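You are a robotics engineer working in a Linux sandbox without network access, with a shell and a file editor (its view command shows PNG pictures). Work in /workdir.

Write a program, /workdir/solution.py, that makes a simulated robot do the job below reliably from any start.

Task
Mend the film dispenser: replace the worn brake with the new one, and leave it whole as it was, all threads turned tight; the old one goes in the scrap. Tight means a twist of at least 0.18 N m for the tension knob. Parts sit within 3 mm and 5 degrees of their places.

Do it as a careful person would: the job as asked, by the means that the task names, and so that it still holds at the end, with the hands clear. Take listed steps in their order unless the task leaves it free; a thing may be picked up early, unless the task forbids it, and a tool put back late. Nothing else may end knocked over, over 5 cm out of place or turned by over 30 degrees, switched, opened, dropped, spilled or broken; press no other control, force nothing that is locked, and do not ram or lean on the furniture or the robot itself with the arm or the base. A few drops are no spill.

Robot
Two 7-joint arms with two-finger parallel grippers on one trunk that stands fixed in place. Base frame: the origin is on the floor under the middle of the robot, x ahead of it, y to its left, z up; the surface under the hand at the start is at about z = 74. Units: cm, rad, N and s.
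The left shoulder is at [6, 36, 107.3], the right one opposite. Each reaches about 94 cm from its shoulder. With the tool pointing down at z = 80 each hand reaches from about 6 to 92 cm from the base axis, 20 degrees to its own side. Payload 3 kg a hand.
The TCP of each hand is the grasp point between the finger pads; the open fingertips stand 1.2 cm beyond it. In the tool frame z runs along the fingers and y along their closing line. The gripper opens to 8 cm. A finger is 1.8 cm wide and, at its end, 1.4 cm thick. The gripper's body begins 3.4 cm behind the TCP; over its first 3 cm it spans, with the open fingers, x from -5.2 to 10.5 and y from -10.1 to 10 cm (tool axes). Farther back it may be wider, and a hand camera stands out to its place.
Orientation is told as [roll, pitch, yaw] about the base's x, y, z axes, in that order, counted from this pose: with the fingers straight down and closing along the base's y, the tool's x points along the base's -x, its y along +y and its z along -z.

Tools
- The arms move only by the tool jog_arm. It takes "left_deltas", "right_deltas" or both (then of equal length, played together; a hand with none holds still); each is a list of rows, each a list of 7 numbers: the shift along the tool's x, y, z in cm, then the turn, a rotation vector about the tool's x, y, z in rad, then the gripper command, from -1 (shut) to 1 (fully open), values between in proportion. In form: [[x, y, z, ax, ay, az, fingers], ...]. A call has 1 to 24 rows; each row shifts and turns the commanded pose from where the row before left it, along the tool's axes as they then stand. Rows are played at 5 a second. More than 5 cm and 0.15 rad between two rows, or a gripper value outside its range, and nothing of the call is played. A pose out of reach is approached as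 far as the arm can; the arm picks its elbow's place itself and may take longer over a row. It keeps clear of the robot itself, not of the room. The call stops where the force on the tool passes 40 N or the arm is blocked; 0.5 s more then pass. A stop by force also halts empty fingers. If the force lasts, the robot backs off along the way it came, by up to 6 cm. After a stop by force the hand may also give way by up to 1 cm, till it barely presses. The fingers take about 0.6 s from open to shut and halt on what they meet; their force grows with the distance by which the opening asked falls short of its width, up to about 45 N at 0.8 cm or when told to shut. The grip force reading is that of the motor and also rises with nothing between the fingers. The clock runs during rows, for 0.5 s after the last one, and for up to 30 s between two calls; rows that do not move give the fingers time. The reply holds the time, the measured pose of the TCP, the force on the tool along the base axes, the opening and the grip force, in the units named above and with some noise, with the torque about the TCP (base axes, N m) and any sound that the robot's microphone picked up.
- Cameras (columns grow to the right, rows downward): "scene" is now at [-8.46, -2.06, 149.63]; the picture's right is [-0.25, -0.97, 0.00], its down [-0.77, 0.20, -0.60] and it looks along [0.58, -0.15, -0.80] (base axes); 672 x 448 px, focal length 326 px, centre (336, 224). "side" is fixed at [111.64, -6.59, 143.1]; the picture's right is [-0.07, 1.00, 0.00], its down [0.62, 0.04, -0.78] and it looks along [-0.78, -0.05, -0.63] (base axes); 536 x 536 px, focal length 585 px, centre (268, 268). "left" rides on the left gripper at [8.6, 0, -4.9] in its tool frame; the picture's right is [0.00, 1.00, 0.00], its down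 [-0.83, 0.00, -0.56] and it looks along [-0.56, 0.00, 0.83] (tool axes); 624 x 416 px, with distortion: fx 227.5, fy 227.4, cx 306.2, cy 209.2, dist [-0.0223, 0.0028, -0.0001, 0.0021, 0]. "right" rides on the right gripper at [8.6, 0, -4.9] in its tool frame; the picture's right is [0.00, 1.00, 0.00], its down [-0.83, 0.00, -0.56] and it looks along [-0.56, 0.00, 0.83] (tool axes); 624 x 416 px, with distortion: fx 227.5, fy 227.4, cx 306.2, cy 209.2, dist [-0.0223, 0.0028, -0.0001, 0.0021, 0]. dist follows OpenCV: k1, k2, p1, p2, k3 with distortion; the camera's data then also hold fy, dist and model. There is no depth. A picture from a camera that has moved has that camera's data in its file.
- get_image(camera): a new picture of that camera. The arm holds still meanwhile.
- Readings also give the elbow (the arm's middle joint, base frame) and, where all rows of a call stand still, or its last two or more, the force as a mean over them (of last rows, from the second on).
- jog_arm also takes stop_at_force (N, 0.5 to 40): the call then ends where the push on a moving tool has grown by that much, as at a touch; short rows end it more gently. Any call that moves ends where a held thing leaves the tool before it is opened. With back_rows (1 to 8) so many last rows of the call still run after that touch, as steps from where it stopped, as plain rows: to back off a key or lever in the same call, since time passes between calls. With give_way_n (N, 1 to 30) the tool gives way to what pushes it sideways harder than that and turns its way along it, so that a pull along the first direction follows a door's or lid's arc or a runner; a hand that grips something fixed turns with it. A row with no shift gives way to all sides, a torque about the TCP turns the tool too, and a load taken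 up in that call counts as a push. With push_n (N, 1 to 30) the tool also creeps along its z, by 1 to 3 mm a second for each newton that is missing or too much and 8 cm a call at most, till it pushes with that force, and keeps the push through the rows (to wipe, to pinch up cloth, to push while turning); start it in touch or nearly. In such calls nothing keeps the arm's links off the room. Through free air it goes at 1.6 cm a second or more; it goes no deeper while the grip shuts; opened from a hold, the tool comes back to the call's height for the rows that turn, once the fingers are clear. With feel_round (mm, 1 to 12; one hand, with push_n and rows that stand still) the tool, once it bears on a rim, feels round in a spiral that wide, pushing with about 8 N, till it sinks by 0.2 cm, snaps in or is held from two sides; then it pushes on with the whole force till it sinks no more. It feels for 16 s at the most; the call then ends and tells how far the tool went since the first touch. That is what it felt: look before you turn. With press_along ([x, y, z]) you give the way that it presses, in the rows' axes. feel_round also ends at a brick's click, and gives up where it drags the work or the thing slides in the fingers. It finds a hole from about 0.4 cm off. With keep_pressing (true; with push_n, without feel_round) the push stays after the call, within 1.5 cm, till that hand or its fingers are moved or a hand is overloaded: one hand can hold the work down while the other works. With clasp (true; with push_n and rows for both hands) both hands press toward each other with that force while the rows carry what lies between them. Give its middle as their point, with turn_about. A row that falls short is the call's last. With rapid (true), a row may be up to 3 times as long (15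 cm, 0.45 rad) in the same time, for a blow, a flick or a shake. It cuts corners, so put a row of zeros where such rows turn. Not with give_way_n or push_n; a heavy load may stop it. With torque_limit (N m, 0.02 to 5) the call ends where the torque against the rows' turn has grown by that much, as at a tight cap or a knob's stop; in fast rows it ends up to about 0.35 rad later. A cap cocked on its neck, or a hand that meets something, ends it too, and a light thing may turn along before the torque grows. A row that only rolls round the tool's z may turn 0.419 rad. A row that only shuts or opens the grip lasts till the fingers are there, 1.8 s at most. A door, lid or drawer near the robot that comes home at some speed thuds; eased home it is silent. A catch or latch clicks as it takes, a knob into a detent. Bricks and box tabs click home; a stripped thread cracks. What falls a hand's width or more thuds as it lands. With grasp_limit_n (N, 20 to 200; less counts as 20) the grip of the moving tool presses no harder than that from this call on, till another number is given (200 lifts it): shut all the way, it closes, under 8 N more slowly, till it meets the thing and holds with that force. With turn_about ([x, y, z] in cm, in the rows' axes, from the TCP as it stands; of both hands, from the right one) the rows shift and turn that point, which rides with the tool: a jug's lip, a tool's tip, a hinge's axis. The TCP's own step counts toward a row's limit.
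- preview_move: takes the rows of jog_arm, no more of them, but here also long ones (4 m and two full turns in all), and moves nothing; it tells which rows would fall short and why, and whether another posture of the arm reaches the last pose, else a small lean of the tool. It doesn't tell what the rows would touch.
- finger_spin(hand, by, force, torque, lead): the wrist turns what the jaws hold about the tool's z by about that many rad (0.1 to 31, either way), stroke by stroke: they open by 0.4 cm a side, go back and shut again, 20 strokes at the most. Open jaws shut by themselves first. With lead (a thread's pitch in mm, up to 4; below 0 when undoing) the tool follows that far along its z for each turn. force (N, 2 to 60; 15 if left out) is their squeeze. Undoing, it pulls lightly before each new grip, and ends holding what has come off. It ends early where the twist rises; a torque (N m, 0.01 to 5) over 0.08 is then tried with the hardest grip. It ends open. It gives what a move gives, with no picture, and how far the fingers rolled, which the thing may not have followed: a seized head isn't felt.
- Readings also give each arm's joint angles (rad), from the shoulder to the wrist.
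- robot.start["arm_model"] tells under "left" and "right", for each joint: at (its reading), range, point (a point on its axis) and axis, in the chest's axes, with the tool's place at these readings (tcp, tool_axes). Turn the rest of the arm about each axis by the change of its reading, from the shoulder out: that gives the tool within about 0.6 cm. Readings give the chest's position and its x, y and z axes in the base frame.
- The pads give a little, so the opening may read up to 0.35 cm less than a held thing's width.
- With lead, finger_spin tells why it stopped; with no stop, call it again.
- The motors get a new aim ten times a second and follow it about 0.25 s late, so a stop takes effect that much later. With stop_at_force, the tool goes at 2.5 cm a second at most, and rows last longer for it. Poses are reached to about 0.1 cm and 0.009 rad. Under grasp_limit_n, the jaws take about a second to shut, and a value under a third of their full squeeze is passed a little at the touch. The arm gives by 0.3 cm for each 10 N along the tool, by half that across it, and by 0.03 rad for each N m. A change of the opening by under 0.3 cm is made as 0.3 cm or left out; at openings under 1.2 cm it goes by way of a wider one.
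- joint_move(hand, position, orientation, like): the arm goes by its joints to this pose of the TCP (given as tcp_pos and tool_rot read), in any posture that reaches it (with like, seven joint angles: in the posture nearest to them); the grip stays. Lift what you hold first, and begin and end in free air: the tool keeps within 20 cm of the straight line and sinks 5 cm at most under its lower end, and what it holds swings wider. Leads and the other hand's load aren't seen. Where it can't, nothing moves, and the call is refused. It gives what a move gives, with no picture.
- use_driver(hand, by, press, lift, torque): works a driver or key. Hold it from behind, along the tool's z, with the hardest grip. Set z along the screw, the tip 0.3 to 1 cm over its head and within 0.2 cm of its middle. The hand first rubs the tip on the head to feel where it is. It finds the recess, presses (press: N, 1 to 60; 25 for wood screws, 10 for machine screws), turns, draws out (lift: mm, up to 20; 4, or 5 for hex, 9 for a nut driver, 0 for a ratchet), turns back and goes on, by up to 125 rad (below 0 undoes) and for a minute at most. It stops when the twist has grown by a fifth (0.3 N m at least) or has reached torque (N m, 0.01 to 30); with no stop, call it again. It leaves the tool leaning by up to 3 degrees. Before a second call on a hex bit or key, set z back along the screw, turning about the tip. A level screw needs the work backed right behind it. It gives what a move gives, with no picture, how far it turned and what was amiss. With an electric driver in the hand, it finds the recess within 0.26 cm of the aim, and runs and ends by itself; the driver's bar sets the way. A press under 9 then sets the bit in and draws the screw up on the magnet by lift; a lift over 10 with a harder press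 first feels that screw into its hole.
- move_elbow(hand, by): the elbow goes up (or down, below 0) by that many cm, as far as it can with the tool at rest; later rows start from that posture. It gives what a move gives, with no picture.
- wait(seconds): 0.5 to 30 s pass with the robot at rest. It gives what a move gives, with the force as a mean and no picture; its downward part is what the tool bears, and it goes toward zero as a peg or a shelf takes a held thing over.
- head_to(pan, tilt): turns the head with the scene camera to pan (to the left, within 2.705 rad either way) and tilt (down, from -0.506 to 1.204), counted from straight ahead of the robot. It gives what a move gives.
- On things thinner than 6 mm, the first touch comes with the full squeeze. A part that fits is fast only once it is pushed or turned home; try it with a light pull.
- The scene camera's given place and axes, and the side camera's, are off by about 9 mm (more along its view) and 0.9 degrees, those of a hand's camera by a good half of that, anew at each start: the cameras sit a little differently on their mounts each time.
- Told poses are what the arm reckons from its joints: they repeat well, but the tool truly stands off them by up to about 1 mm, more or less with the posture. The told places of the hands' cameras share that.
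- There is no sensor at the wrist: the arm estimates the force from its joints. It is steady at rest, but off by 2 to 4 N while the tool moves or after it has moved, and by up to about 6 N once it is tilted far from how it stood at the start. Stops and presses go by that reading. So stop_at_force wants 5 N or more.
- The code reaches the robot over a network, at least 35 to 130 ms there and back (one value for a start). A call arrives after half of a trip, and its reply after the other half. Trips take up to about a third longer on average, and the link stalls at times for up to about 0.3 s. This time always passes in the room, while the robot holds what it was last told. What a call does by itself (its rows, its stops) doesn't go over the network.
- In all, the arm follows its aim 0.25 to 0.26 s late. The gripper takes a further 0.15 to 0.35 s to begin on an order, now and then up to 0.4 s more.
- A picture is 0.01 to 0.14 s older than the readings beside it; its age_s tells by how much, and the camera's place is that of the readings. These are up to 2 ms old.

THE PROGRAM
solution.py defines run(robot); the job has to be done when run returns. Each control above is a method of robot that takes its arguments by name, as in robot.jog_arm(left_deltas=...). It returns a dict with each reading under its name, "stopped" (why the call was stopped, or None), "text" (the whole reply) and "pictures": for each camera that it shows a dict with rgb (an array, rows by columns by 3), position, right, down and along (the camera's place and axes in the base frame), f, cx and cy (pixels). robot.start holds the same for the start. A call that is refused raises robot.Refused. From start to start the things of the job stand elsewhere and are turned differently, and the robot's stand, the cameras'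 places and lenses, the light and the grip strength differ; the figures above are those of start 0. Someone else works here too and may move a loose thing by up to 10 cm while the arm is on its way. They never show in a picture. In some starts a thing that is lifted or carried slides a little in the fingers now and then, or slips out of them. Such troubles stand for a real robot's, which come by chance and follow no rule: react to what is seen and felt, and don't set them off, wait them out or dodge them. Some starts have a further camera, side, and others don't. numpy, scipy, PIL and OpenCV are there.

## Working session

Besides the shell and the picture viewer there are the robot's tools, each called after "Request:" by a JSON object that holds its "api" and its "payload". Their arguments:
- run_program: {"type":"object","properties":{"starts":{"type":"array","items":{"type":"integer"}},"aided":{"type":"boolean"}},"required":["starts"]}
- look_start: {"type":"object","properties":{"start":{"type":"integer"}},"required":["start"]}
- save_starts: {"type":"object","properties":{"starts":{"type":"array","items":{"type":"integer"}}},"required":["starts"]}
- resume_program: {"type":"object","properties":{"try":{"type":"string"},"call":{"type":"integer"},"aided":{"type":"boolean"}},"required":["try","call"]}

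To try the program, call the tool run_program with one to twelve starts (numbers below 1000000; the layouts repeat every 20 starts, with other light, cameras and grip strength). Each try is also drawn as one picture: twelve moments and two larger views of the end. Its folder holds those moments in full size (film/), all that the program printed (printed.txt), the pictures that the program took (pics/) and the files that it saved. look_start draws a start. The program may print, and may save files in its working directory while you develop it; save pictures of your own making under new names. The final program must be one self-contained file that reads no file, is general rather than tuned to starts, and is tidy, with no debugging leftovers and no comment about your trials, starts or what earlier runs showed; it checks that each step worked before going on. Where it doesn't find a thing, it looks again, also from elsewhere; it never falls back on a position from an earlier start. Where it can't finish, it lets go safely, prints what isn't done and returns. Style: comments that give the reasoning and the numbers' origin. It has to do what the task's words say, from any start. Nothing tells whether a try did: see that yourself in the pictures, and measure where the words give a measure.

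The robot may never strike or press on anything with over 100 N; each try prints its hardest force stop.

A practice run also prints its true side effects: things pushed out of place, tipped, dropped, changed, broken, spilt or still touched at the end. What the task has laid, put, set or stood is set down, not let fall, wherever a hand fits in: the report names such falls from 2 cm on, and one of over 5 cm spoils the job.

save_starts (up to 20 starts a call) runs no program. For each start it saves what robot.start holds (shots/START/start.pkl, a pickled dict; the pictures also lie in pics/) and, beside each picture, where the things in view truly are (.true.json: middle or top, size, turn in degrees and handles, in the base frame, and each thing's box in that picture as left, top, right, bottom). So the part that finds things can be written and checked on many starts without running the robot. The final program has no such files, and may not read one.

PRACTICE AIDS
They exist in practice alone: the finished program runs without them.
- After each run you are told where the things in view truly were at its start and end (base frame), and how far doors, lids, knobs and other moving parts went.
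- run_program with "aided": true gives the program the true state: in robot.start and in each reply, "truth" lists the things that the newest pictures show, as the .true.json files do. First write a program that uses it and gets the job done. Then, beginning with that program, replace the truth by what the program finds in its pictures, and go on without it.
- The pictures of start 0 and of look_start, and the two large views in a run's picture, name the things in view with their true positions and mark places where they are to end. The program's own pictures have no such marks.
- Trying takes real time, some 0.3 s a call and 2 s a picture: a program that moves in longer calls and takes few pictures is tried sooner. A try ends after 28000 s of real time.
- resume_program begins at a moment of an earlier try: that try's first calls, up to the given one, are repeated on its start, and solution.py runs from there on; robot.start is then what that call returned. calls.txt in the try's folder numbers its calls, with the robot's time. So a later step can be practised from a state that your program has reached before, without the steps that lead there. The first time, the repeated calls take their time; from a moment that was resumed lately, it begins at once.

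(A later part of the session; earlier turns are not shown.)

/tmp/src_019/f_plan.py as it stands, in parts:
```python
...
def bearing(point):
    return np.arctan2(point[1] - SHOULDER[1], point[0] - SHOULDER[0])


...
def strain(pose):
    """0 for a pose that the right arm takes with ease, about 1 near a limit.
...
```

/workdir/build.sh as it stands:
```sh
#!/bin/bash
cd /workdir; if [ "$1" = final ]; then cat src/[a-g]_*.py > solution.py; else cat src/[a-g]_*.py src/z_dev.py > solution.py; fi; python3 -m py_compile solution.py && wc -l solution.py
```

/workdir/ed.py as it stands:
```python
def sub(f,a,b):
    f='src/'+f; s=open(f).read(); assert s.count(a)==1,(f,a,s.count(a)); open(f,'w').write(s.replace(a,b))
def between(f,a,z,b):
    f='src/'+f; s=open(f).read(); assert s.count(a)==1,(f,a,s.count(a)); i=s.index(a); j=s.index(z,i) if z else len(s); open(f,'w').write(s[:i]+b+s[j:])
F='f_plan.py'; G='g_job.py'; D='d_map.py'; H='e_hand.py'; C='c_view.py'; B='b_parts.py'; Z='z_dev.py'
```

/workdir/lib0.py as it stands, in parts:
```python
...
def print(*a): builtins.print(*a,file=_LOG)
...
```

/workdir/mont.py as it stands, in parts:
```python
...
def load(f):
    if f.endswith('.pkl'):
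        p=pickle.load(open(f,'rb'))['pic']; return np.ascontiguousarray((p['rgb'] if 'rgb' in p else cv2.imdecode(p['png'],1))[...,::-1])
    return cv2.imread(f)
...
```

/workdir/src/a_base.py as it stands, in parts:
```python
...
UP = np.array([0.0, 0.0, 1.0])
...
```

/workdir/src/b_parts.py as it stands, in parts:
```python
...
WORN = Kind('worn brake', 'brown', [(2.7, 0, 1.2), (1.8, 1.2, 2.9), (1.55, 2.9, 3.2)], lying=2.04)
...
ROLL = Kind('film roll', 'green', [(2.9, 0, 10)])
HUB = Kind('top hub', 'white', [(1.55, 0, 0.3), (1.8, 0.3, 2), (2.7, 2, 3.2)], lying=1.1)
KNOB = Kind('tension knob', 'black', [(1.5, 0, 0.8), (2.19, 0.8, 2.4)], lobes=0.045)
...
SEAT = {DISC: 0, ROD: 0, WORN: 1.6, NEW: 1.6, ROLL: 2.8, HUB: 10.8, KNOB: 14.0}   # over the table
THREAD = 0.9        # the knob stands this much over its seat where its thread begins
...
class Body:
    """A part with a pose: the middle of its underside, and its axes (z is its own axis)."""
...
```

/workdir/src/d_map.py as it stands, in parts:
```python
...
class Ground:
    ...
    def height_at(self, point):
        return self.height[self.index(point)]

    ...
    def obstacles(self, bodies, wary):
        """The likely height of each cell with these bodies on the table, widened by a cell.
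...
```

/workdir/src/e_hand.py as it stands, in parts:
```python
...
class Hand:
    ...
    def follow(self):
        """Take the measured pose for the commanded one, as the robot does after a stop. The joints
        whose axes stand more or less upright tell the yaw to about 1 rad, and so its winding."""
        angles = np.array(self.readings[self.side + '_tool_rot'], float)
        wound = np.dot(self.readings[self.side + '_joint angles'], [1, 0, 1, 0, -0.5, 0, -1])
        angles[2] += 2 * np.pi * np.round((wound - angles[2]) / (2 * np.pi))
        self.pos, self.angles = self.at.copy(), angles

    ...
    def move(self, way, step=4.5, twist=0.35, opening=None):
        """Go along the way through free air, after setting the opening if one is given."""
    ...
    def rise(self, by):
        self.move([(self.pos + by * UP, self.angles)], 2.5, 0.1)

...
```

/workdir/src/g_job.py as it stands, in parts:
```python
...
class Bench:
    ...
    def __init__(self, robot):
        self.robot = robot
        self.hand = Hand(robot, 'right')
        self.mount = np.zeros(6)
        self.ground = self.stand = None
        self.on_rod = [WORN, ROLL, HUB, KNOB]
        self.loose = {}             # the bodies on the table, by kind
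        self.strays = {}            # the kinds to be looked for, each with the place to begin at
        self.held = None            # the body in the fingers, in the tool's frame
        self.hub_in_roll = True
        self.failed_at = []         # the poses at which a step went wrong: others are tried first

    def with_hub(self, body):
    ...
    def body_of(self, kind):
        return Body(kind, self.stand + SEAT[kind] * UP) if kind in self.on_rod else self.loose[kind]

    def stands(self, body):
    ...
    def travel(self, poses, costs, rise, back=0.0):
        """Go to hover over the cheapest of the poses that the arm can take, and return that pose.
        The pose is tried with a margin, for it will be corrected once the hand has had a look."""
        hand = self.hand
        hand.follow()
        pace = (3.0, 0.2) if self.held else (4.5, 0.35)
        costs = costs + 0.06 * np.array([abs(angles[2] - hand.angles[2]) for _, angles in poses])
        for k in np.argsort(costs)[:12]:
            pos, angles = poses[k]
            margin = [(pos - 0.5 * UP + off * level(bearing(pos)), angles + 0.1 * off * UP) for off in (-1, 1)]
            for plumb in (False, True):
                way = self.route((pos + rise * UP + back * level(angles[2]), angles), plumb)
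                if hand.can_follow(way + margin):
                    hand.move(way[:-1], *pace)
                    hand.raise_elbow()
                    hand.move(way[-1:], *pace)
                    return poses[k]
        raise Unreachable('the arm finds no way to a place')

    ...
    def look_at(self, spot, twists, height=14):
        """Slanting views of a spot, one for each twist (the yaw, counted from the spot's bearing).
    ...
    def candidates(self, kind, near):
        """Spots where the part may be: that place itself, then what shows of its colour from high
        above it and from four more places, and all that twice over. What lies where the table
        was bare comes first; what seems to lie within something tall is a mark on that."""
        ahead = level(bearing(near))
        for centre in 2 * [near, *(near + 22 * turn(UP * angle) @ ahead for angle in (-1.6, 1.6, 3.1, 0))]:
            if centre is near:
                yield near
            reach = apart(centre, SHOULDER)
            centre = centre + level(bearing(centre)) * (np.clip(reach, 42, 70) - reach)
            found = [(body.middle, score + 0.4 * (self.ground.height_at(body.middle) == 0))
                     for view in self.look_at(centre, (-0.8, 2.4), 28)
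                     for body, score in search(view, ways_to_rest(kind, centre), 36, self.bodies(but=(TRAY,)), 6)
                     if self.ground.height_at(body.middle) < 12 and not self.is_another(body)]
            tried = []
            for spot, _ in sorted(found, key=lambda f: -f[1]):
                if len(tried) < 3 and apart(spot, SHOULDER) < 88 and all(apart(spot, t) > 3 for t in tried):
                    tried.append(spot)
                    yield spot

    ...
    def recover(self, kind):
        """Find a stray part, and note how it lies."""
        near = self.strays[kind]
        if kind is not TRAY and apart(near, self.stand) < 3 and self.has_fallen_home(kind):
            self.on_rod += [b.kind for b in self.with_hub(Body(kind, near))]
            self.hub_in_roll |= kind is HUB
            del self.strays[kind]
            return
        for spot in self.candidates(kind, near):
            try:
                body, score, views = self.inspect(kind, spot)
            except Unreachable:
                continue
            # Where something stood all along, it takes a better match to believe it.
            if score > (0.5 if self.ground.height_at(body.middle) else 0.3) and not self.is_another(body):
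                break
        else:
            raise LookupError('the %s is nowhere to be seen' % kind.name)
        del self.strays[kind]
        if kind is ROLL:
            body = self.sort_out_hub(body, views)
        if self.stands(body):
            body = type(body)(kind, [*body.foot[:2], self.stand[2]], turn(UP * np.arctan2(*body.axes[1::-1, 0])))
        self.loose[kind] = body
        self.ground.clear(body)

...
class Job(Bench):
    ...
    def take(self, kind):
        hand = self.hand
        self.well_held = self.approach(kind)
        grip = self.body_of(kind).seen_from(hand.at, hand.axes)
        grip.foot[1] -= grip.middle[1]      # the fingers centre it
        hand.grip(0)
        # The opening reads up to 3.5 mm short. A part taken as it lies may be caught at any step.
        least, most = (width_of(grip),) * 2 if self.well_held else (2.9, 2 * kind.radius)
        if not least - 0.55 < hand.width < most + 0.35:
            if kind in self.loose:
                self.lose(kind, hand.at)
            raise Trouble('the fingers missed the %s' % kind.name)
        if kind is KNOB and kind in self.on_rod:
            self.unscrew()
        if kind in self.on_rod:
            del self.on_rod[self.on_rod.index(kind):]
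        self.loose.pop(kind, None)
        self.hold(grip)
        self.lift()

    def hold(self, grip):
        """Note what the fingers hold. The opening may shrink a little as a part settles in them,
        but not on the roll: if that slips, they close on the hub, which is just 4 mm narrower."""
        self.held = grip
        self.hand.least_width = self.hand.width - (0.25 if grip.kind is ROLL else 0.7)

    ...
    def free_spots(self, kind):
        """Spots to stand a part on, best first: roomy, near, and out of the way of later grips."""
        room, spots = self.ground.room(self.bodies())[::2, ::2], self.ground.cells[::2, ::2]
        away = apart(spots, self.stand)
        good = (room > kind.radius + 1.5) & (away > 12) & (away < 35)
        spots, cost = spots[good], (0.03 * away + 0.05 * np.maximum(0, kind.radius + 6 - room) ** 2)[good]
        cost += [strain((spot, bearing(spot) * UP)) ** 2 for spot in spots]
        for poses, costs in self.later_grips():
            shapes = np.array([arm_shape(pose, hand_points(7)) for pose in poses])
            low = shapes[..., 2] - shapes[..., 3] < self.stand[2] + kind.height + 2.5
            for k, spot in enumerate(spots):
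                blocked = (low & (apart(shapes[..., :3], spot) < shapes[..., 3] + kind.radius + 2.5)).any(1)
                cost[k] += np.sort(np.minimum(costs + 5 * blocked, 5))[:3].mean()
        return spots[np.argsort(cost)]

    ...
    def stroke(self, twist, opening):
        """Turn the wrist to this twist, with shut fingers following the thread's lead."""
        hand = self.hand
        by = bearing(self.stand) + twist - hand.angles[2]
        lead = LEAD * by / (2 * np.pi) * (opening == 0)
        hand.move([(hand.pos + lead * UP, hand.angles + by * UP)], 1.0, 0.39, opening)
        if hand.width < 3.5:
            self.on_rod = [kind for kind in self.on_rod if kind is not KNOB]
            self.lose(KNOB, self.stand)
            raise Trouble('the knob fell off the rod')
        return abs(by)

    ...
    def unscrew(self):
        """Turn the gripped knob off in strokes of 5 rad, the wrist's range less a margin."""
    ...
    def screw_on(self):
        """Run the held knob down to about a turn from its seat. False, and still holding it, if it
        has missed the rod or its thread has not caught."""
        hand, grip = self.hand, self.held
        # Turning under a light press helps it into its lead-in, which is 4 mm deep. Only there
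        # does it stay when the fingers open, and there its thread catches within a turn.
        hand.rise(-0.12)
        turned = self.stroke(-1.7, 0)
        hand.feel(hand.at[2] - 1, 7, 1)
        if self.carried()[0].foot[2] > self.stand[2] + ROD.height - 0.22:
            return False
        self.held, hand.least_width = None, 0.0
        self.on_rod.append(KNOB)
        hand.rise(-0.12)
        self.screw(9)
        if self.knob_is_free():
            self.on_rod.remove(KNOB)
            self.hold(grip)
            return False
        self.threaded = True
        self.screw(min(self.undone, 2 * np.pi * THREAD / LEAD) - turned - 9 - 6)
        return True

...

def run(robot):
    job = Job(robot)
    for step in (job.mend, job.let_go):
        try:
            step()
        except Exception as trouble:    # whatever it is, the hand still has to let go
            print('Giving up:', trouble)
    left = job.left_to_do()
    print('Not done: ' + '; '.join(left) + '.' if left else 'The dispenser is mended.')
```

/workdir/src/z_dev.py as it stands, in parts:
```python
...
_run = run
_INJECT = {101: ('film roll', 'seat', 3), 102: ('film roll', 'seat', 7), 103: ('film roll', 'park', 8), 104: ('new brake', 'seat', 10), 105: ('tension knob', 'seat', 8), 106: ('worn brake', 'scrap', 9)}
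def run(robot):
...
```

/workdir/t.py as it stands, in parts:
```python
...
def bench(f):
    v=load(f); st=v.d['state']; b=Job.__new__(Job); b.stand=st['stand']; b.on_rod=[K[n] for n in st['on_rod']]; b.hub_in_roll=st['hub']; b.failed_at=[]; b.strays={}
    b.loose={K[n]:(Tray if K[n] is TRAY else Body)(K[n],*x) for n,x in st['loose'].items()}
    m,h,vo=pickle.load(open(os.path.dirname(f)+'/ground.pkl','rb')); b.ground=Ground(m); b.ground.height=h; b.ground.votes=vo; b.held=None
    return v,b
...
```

```bash
cd /workdir; python3 summ.py 022
```

```text
== 022_start101 ['The dispenser is mended.', 'end 431.2 cpu 19']
   seat film roll 243.5 : !! injected drop ('film roll', 'seat', 3)
   seat film roll 243.5 : SLIDE [-0.1, 0.0, 4.4] > [2.4, -0.9, 21.7] 149
   recover film roll 252.1 : insp(0 low) 36.7 -16.2 73.9 s 0.33 [0.37/179 0.36/0] err 0.07 -0.12 0.16 tilt 179.6/0
   recover film roll 252.1 : = sort_out_hub True 0.44/0
   seats 3 low 0 lines 4 twists -0.20 -0.06 0.34 0.35
== 022_start102 ['The dispenser is mended.', 'end 545.8 cpu 36']
   seat film roll 231.0 : !! injected drop ('film roll', 'seat', 7)
   seat film roll 231.0 : SLIDE [0.1, -0.0, 4.3] > [10.0, 8.1, 23.8] 142
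   recover film roll 240.4 : = has_fallen_home False 0.00/0
   recover film roll 240.4 : insp(1 low) 46.8 -20.3 76.8 s 0.69 [0.70/89 0.70/90] err 0.12 0.06 -0.07 tilt 90.5/90
   recover film roll 240.4 : = sort_out_hub False -0.02/89 -0.03/90
   recover top hub 266.3 : insp(2 low) 37.4 -27.7 75.5 s 0.86 [0.87/0 0.56/170] err 0.13 0.02 -0.03 tilt 0.3/0
   recover film roll 333.8 : insp(0 low) 31.7 -5.3 73.9 s 0.55 [0.58/179 0.58/0] err 0.20 -0.02 -0.20 tilt 179.7/0
   recover film roll 333.8 : = sort_out_hub False
   seats 4 low 0 lines 8 twists 0.06 0.11 0.49 0.60
== 022_start103 ['The dispenser is mended.', 'end 643.9 cpu 42']
   park film roll 147.9 : !! injected drop ('film roll', 'park', 8)
   park film roll 147.9 : SLIDE [0.0, 0.1, 4.5] > [-4.9, 6.4, 11.7] 86
   recover film roll 161.1 : insp(1 low) 47.5 -26.1 77.0 s 0.65 [0.65/90 0.65/89] err 0.06 -0.06 0.05 tilt 90.0/90
   recover film roll 161.1 : = sort_out_hub False -0.01/90 -0.02/89
   recover top hub 192.2 : insp(1 low) 28.5 -41.5 75.7 s 0.84 [0.86/4 0.84/64] err 0.33 0.70 0.72 tilt 64.7/0
   recover film roll 262.9 : insp(0 low) 53.3 -20.2 74.1 s 0.47 [0.48/0 0.48/178] err 0.06 -0.09 -0.01 tilt 0.9/180
   recover film roll 262.9 : = sort_out_hub False
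   take top hub 272.1 : = travel cost 18.29 (min 18.29) pitch 0.70 twist -0.80
   recover top hub 306.1 : insp(0 low) 45.3 -28.2 74.1 s 0.80 [0.82/60 0.72/58] err 0.03 -0.11 0.07 tilt 60.3/61
   recover top hub 344.3 : insp(0 low) 61.3 -28.2 74.1 s 0.68 [0.68/0 0.44/67] err 0.09 -0.03 0.12 tilt 0.9/0
   seats 4 low 0 lines 10 twists -0.20 -0.06 0.19 0.10 0.32 0.09 0.32 0.45
== 022_start104 ['The dispenser is mended.', 'end 496.8 cpu 23']
   park tension knob 112.0 : 69 jog_ 117.8 72.34 -7.79 102.54 w 1.5 0 rel -1.7 1.8 26.3 t74 heard: thud the held thing left the tool
   recover tension knob 123.7 : insp(0 low) 72.3 -7.8 74.0 s 0.93 [0.93/1 0.87/178] err 0.07 0.04 -0.03 tilt 1.1/0
   seat new brake 210.9 : !! injected drop ('new brake', 'seat', 10)
   seat new brake 210.9 : SLIDE [-1.0, 0.0, 1.2] > [-15.4, -0.0, 5.9] 132
   recover new brake 221.7 : = has_fallen_home False 0.01/0
   recover new brake 221.7 : insp(0 low) 58.3 -8.6 74.0 s 0.78 [0.82/0 0.60/174] err 0.18 0.03 0.05 tilt 0.9/0
   take new brake 230.1 : !! take Trouble('the hand met something on its way to the new brake')
   recover new brake 267.6 : insp(0 low) 54.4 -21.8 74.0 s 0.88 [0.88/0 0.41/177] err 0.18 -0.02 -0.01 tilt 0.8/0
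   seats 4 low 0 lines 8 twists -0.11 -0.19 0.18 0.54 0.93
== 022_start105 ['The dispenser is mended.', 'end 552.1 cpu 23']
   unscrew 37.9 : 61 jog_ 101.2 34.95 0.46 90.55 w 4.25 38 the force on the tool passed its limit at 40 N
   unscrew 37.9 : !! unscrew Trouble('the arm did not reach its pose (the force on the tool passed its limit at 40 N
   park tension knob 138.1 : 89 jog_ 146.3 34.20 15.59 75.21 w 4.25 38 rel 0.2 0.0 -0.1 t0 the force on the tool passed its limit at 40 N
   seat tension knob 293.3 : !! injected drop ('tension knob', 'seat', 8)
   seat tension knob 293.3 : SLIDE [0.1, -0.0, 0.6] > [-2.0, 0.3, 17.8] 185
   recover tension knob 302.7 : insp(0 low) 34.8 8.9 74.0 s 0.49 [0.50/0 0.48/178] err 0.16 0.09 0.02 tilt 0.8/0
   recover tension knob 339.0 : insp(0 low) 34.1 15.6 74.0 s 0.95 [0.96/1 0.88/178] err 0.17 0.02 0.03 tilt 1.4/0
   seats 5 low 0 lines 7 twists -0.19 -0.18 0.24 0.30
== 022_start106 ['Not done: the worn brake is not in the s', 'end 1059.5 cpu 137']
   scrap worn brake 175.2 : !! injected drop ('worn brake', 'scrap', 9)
   scrap worn brake 175.2 : SLIDE [-0.9, -0.1, 1.4] > [-67.1, 16.0, 53.1] 101
   back_off worn brake 178.5 : 102 wait 183.1 40.19 15.28 95.82 w 0.0 27 heard: thud
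   recover worn brake 184.4 : insp(4 low) 36.9 -17.7 76.3 s 0.45 [0.75/171 0.40/20] err 41.71 11.72 71.89 tilt 171.7/120
   recover worn brake 184.4 : insp(16 low) 36.9 -17.7 76.3 s 0.60 [0.75/171 0.60/1] err 41.55 11.77 73.63 tilt 1.6/120
   recover worn brake 184.4 : !! travel Unreachable('the arm finds no way to a place')
   recover worn brake 524.0 : !! travel Unreachable('the arm finds no way to a place')
   recover worn brake 638.4 : insp(13 low) 36.9 -17.7 76.3 s 0.61 [0.72/170 0.61/1] err 41.55 11.77 73.63 tilt 1.5/120
   recover worn brake 638.4 : insp(7 low) 42.1 40.0 75.7 s 0.24 [0.24/120 0.21/124] err 39.04 67.32 74.22 tilt 120.4/120
   recover worn brake 638.4 : insp(7 low) 36.9 -17.7 76.3 s 0.55 [0.76/170 0.55/0] err 41.54 11.76 73.61 tilt 0.3/120
   seats 0 low 10 lines 10 twists
```

```bash
cd /workdir; f=runs/022_start105/log.txt; awk '$1>=53 && $1<=91 && /jog_|wait/' $f | sed 's/| \S* \S* / /; s/Tz \S* //; s/stopped in.*/STOP40/' | cut -c1-100; tail -22 $f | grep -E 'nudge|fing' | cut -c1-220
```

```text
  53 jog_ 84.4 34.93 0.49 90.43  -2.09 F -5 -4 -0 w 4.27 37 
  54 jog_ 85.2 34.97 0.49 90.44  -2.09 F -4 -0 -7 w 4.27 38 
  55 jog_ 85.9 34.97 0.50 90.44  -2.09 F -7 -2 1 w 4.27 38 
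  56 jog_ 90.5 35.11 0.60 90.42  -0.82 F -2 0 1 w 5.78 0 
  57 jog_ 94.3 34.95 0.54 90.50  -2.09 F -6 -4 4 w 4.37 38 
  58 jog_ 95.2 35.00 0.56 90.52  -2.09 F -1 -1 -10 w 4.37 38 
  59 jog_ 95.9 35.00 0.57 90.51  -2.09 F -5 -5 -0 w 4.37 38 
  60 jog_ 100.1 35.14 0.61 90.58  -0.81 F -1 0 0 w 5.76 0 
  61 jog_ 101.2 34.95 0.46 90.55  -0.81 F -5 -3 1 w 4.25 38  STOP40
  62 wait 102.7 34.95 0.46 90.59  -0.81 F -3 -1 0 w 4.32 2 
  63 jog_ 104.1 35.06 0.57 90.58  -0.81 F -2 1 0 w 6.84 0 
  64 jog_ 106.1 35.03 0.51 92.35  -0.81 F -1 -0 2 w 6.84 0 
  66 jog_ 107.6 35.14 0.56 95.74  -0.06 F -1 -1 0 w 7.99 0 
  68 jog_ 109.2 35.04 0.57 94.81  -0.06 F -1 -1 0 w 6.91 0 
  69 jog_ 109.9 35.18 0.61 94.69  -0.06 F -1 1 0 w 6.91 0 
  70 jog_ 110.7 35.06 0.56 94.86  -0.06 F -0 -0 -1 w 6.91 0 
  71 jog_ 113.9 35.12 0.63 89.82  -0.06 F -1 -1 3 w 6.91 0 
  72 jog_ 115.5 35.08 0.50 89.78  -0.06 F 0 -2 2 w 4.39 38 
  73 jog_ 116.3 35.07 0.51 89.79  -0.06 F 1 -1 -7 w 4.39 38 
  74 jog_ 117.1 35.08 0.52 89.79  -0.06 F -0 -4 2 w 4.39 38 
  75 jog_ 117.8 35.08 0.52 89.79  -0.06 F -0 -4 2 w 4.39 38 
  76 jog_ 118.6 35.08 0.51 89.78  -0.06 F -3 -7 7 w 4.39 38 
  77 jog_ 120.2 35.03 0.63 89.79  0.54 F -4 -4 6 w 4.39 38 
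  78 jog_ 120.9 35.04 0.63 89.79  0.54 F -2 -2 1 w 4.39 38 
  79 jog_ 124.4 35.13 0.62 89.88  -2.09 F 0 2 -2 w 4.39 38 
  80 jog_ 125.2 34.98 0.60 89.92  -2.09 F 0 -0 -10 w 4.39 38 
  81 jog_ 126.0 35.02 0.68 89.91  -2.08 F -5 1 -2 w 4.39 38 
  82 jog_ 131.1 35.07 0.63 89.95  -0.81 F -1 2 -0 w 5.81 0 
  83 jog_ 135.1 35.00 0.69 90.05  -2.08 F -3 2 2 w 4.25 38 
  84 jog_ 135.9 35.10 0.59 90.39  -2.09 F -2 1 0 w 4.25 38 
  85 jog_ 138.1 35.09 0.59 92.68  -2.09 F -2 1 -1 w 4.25 38 rel 0.1 0.0 -0.0 t0
  87 jog_ 140.1 34.10 15.57 92.69  -2.51 F -1 -1 0 w 4.25 38 rel 0.2 -0.0 -0.0 t0
  88 jog_ 141.4 34.11 15.59 80.84  -2.50 F -2 0 1 w 4.25 38 rel 0.1 -0.0 -0.1 t0
  89 jog_ 146.3 34.20 15.59 75.21  -2.51 F -3 -2 5 w 4.25 38 rel 0.2 0.0 -0.1 t0 STOP40
  90 jog_ 147.4 34.20 15.59 75.21  -2.51 F -2 0 1 w 6.24 0 
  91 jog_ 148.8 34.18 15.54 83.21  -2.51 F -2 0 0 w 6.24 0 
```

```bash
cd /workdir; cat > e5.py <<'E'
from ed import *
sub(G,"        self.hub_in_roll = True\n","        self.hub_in_roll = True\n        self.knob_up = 0.0          # how far the knob on the rod stands over its seat\n")
sub(G,'''        return Body(kind, self.stand + SEAT[kind] * UP) if kind in self.on_rod else self.loose[kind]
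''','''        if kind in self.on_rod:
            return Body(kind, self.stand + (SEAT[kind] + self.knob_up * (kind is KNOB)) * UP)
        return self.loose[kind]
''')
sub(G,'''        hand.move([(hand.pos + lead * UP, hand.angles + by * UP)], 1.0, 0.39, opening)
''','''        hand.move([(hand.pos + lead * UP, hand.angles + by * UP)], 1.0, 0.39, opening)
        self.knob_up = np.clip(self.knob_up + lead, 0, THREAD)
        if opening == 0:    # the knob pulls the arm onto its axis; going halfway along eases that pull
            hand.pos = hand.pos + (hand.at - hand.pos) * [0.5, 0.5, 0]
''') if False else None
sub(G,'''        hand.move([(hand.pos + lead * UP, hand.angles + by * UP)], 1.0, 0.39, opening)
''','''        # The gripped knob bends the arm onto its own axis; giving in by half eases that load.
        aside = (hand.at - hand.pos) * [0.5, 0.5, 0] * (opening > 0)
        hand.move([(hand.pos + aside + lead * UP, hand.angles + by * UP)], 1.0, 0.39, opening)
        self.knob_up = np.clip(self.knob_up + lead, 0, THREAD)
''')
sub(G,'''        if kind is KNOB and kind in self.on_rod:
            self.unscrew()
''','''        if kind is KNOB and kind in self.on_rod:
            self.unscrew()
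            self.knob_up = THREAD
''')
sub(G,'''        self.on_rod.append(KNOB)
        hand.rise(-0.12)
''','''        self.on_rod.append(KNOB)
        self.knob_up = THREAD
        hand.rise(-0.12)
''')
sub(G,'''            self.on_rod.remove(KNOB)
            self.hold(grip)
''','''            self.on_rod.remove(KNOB)
            self.knob_up = THREAD
            self.hold(grip)
''')
sub(G,'''        hand.follow()
        self.tight = 'twist' in''','''        hand.follow()
        self.knob_up = 0.0
        self.tight = 'twist' in''')
sub(G,'''        cost += [strain((spot, bearing(spot) * UP)) ** 2 for spot in spots]
''','''        cost += [strain((spot, bearing(spot) * UP)) ** 2 for spot in spots]
        # The turning hand sweeps 14 cm: so near anything tall, the part would be carried high.
        headroom = ndimage.distance_transform_edt(self.ground.obstacles([], wary=False) < 18)
        cost += 0.1 * np.maximum(0, 14 - headroom[::2, ::2][good])
''')
sub(G,'''            found = [(body.middle, score + 0.4 * (self.ground.height_at(body.middle) == 0))
                     for view in self.look_at(centre, (-0.8, 2.4), 28)
''','''            try:
                views = self.look_at(centre, (-0.8, 2.4), 28)
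            except Unreachable:
                continue
            found = [(body.middle, score + 0.4 * (self.ground.height_at(body.middle) == 0)) for view in views
''')
sub(G,"height_at(body.middle) else 0.3)","height_at(body.middle) else 0.25)")
between(Z,"_INJECT = {","def run(robot):\n    import os","_INJECT = {}\n")
E
python3 e5.py; sed -i 's/b.strays={}/b.strays={}; b.knob_up=0/' t.py; ./build.sh; grep -n "knob_up" src/g_job.py | wc -l; cat > chk5.py <<'E'
from t import *
for r in sorted(glob.glob('runs/02[012]_start*')):
    v,b=bench(r+'/p09_approach.pkl'); b.on_rod=[WORN,ROLL,HUB]; b.well_held=True
    s=b.free_spots(KNOB); print(r[9:],b.stand[:2],s[0][:2],len(s),end=' | ')
E
python3 chk5.py
```

```text
1674 solution.py
7
start10 [ 53.22 -15.13] [ 38.22 -14.13] 259 | start12 [53.7  -8.87] [52.7   6.13] 320 | start13 [40.23 -0.58] [33.23 12.42] 223 | start14 [44.56 -6.12] [31.56  0.88] 292 | start15 [56.45 -1.07] [41.45 -0.07] 318 | start16 [36.04 -6.82] [35.04  8.18] 272 | start17 [ 53.44 -11.31] [40.44 -4.31] 284 | start18 [ 47.2 -11.9] [ 54.2 -24.9] 314 | start19 [ 37.89 -12.78] [32.89  2.22] 220 | start101 [40.73 -3.64] [33.73  9.36] 236 | start102 [46.75 -4.35] [ 47.75 -19.35] 265 | start103 [ 38.27 -17.23] [31.27 -4.23] 267 | start104 [57.35 -6.75] [ 44.35 -13.75] 337 | start105 [35.12  0.56] [36.12 15.56] 221 | start106 [46.82 -1.32] [33.82  5.68] 233 | 
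```

```bash
cd /workdir; python3 - <<'E'
from ed import *
sub(G,'''        self.on_rod.append(KNOB)
        self.knob_up = THREAD
''','''        self.on_rod.append(KNOB)
''')
sub(G,'''            self.on_rod.remove(KNOB)
            self.knob_up = THREAD
''','''            self.on_rod.remove(KNOB)
''')
sub(G,'''        hand, grip = self.hand, self.held
''','''        hand, grip, self.knob_up = self.hand, self.held, THREAD
''')
E
./build.sh; cp -r src /tmp/src_023
```

```text
1672 solution.py
```

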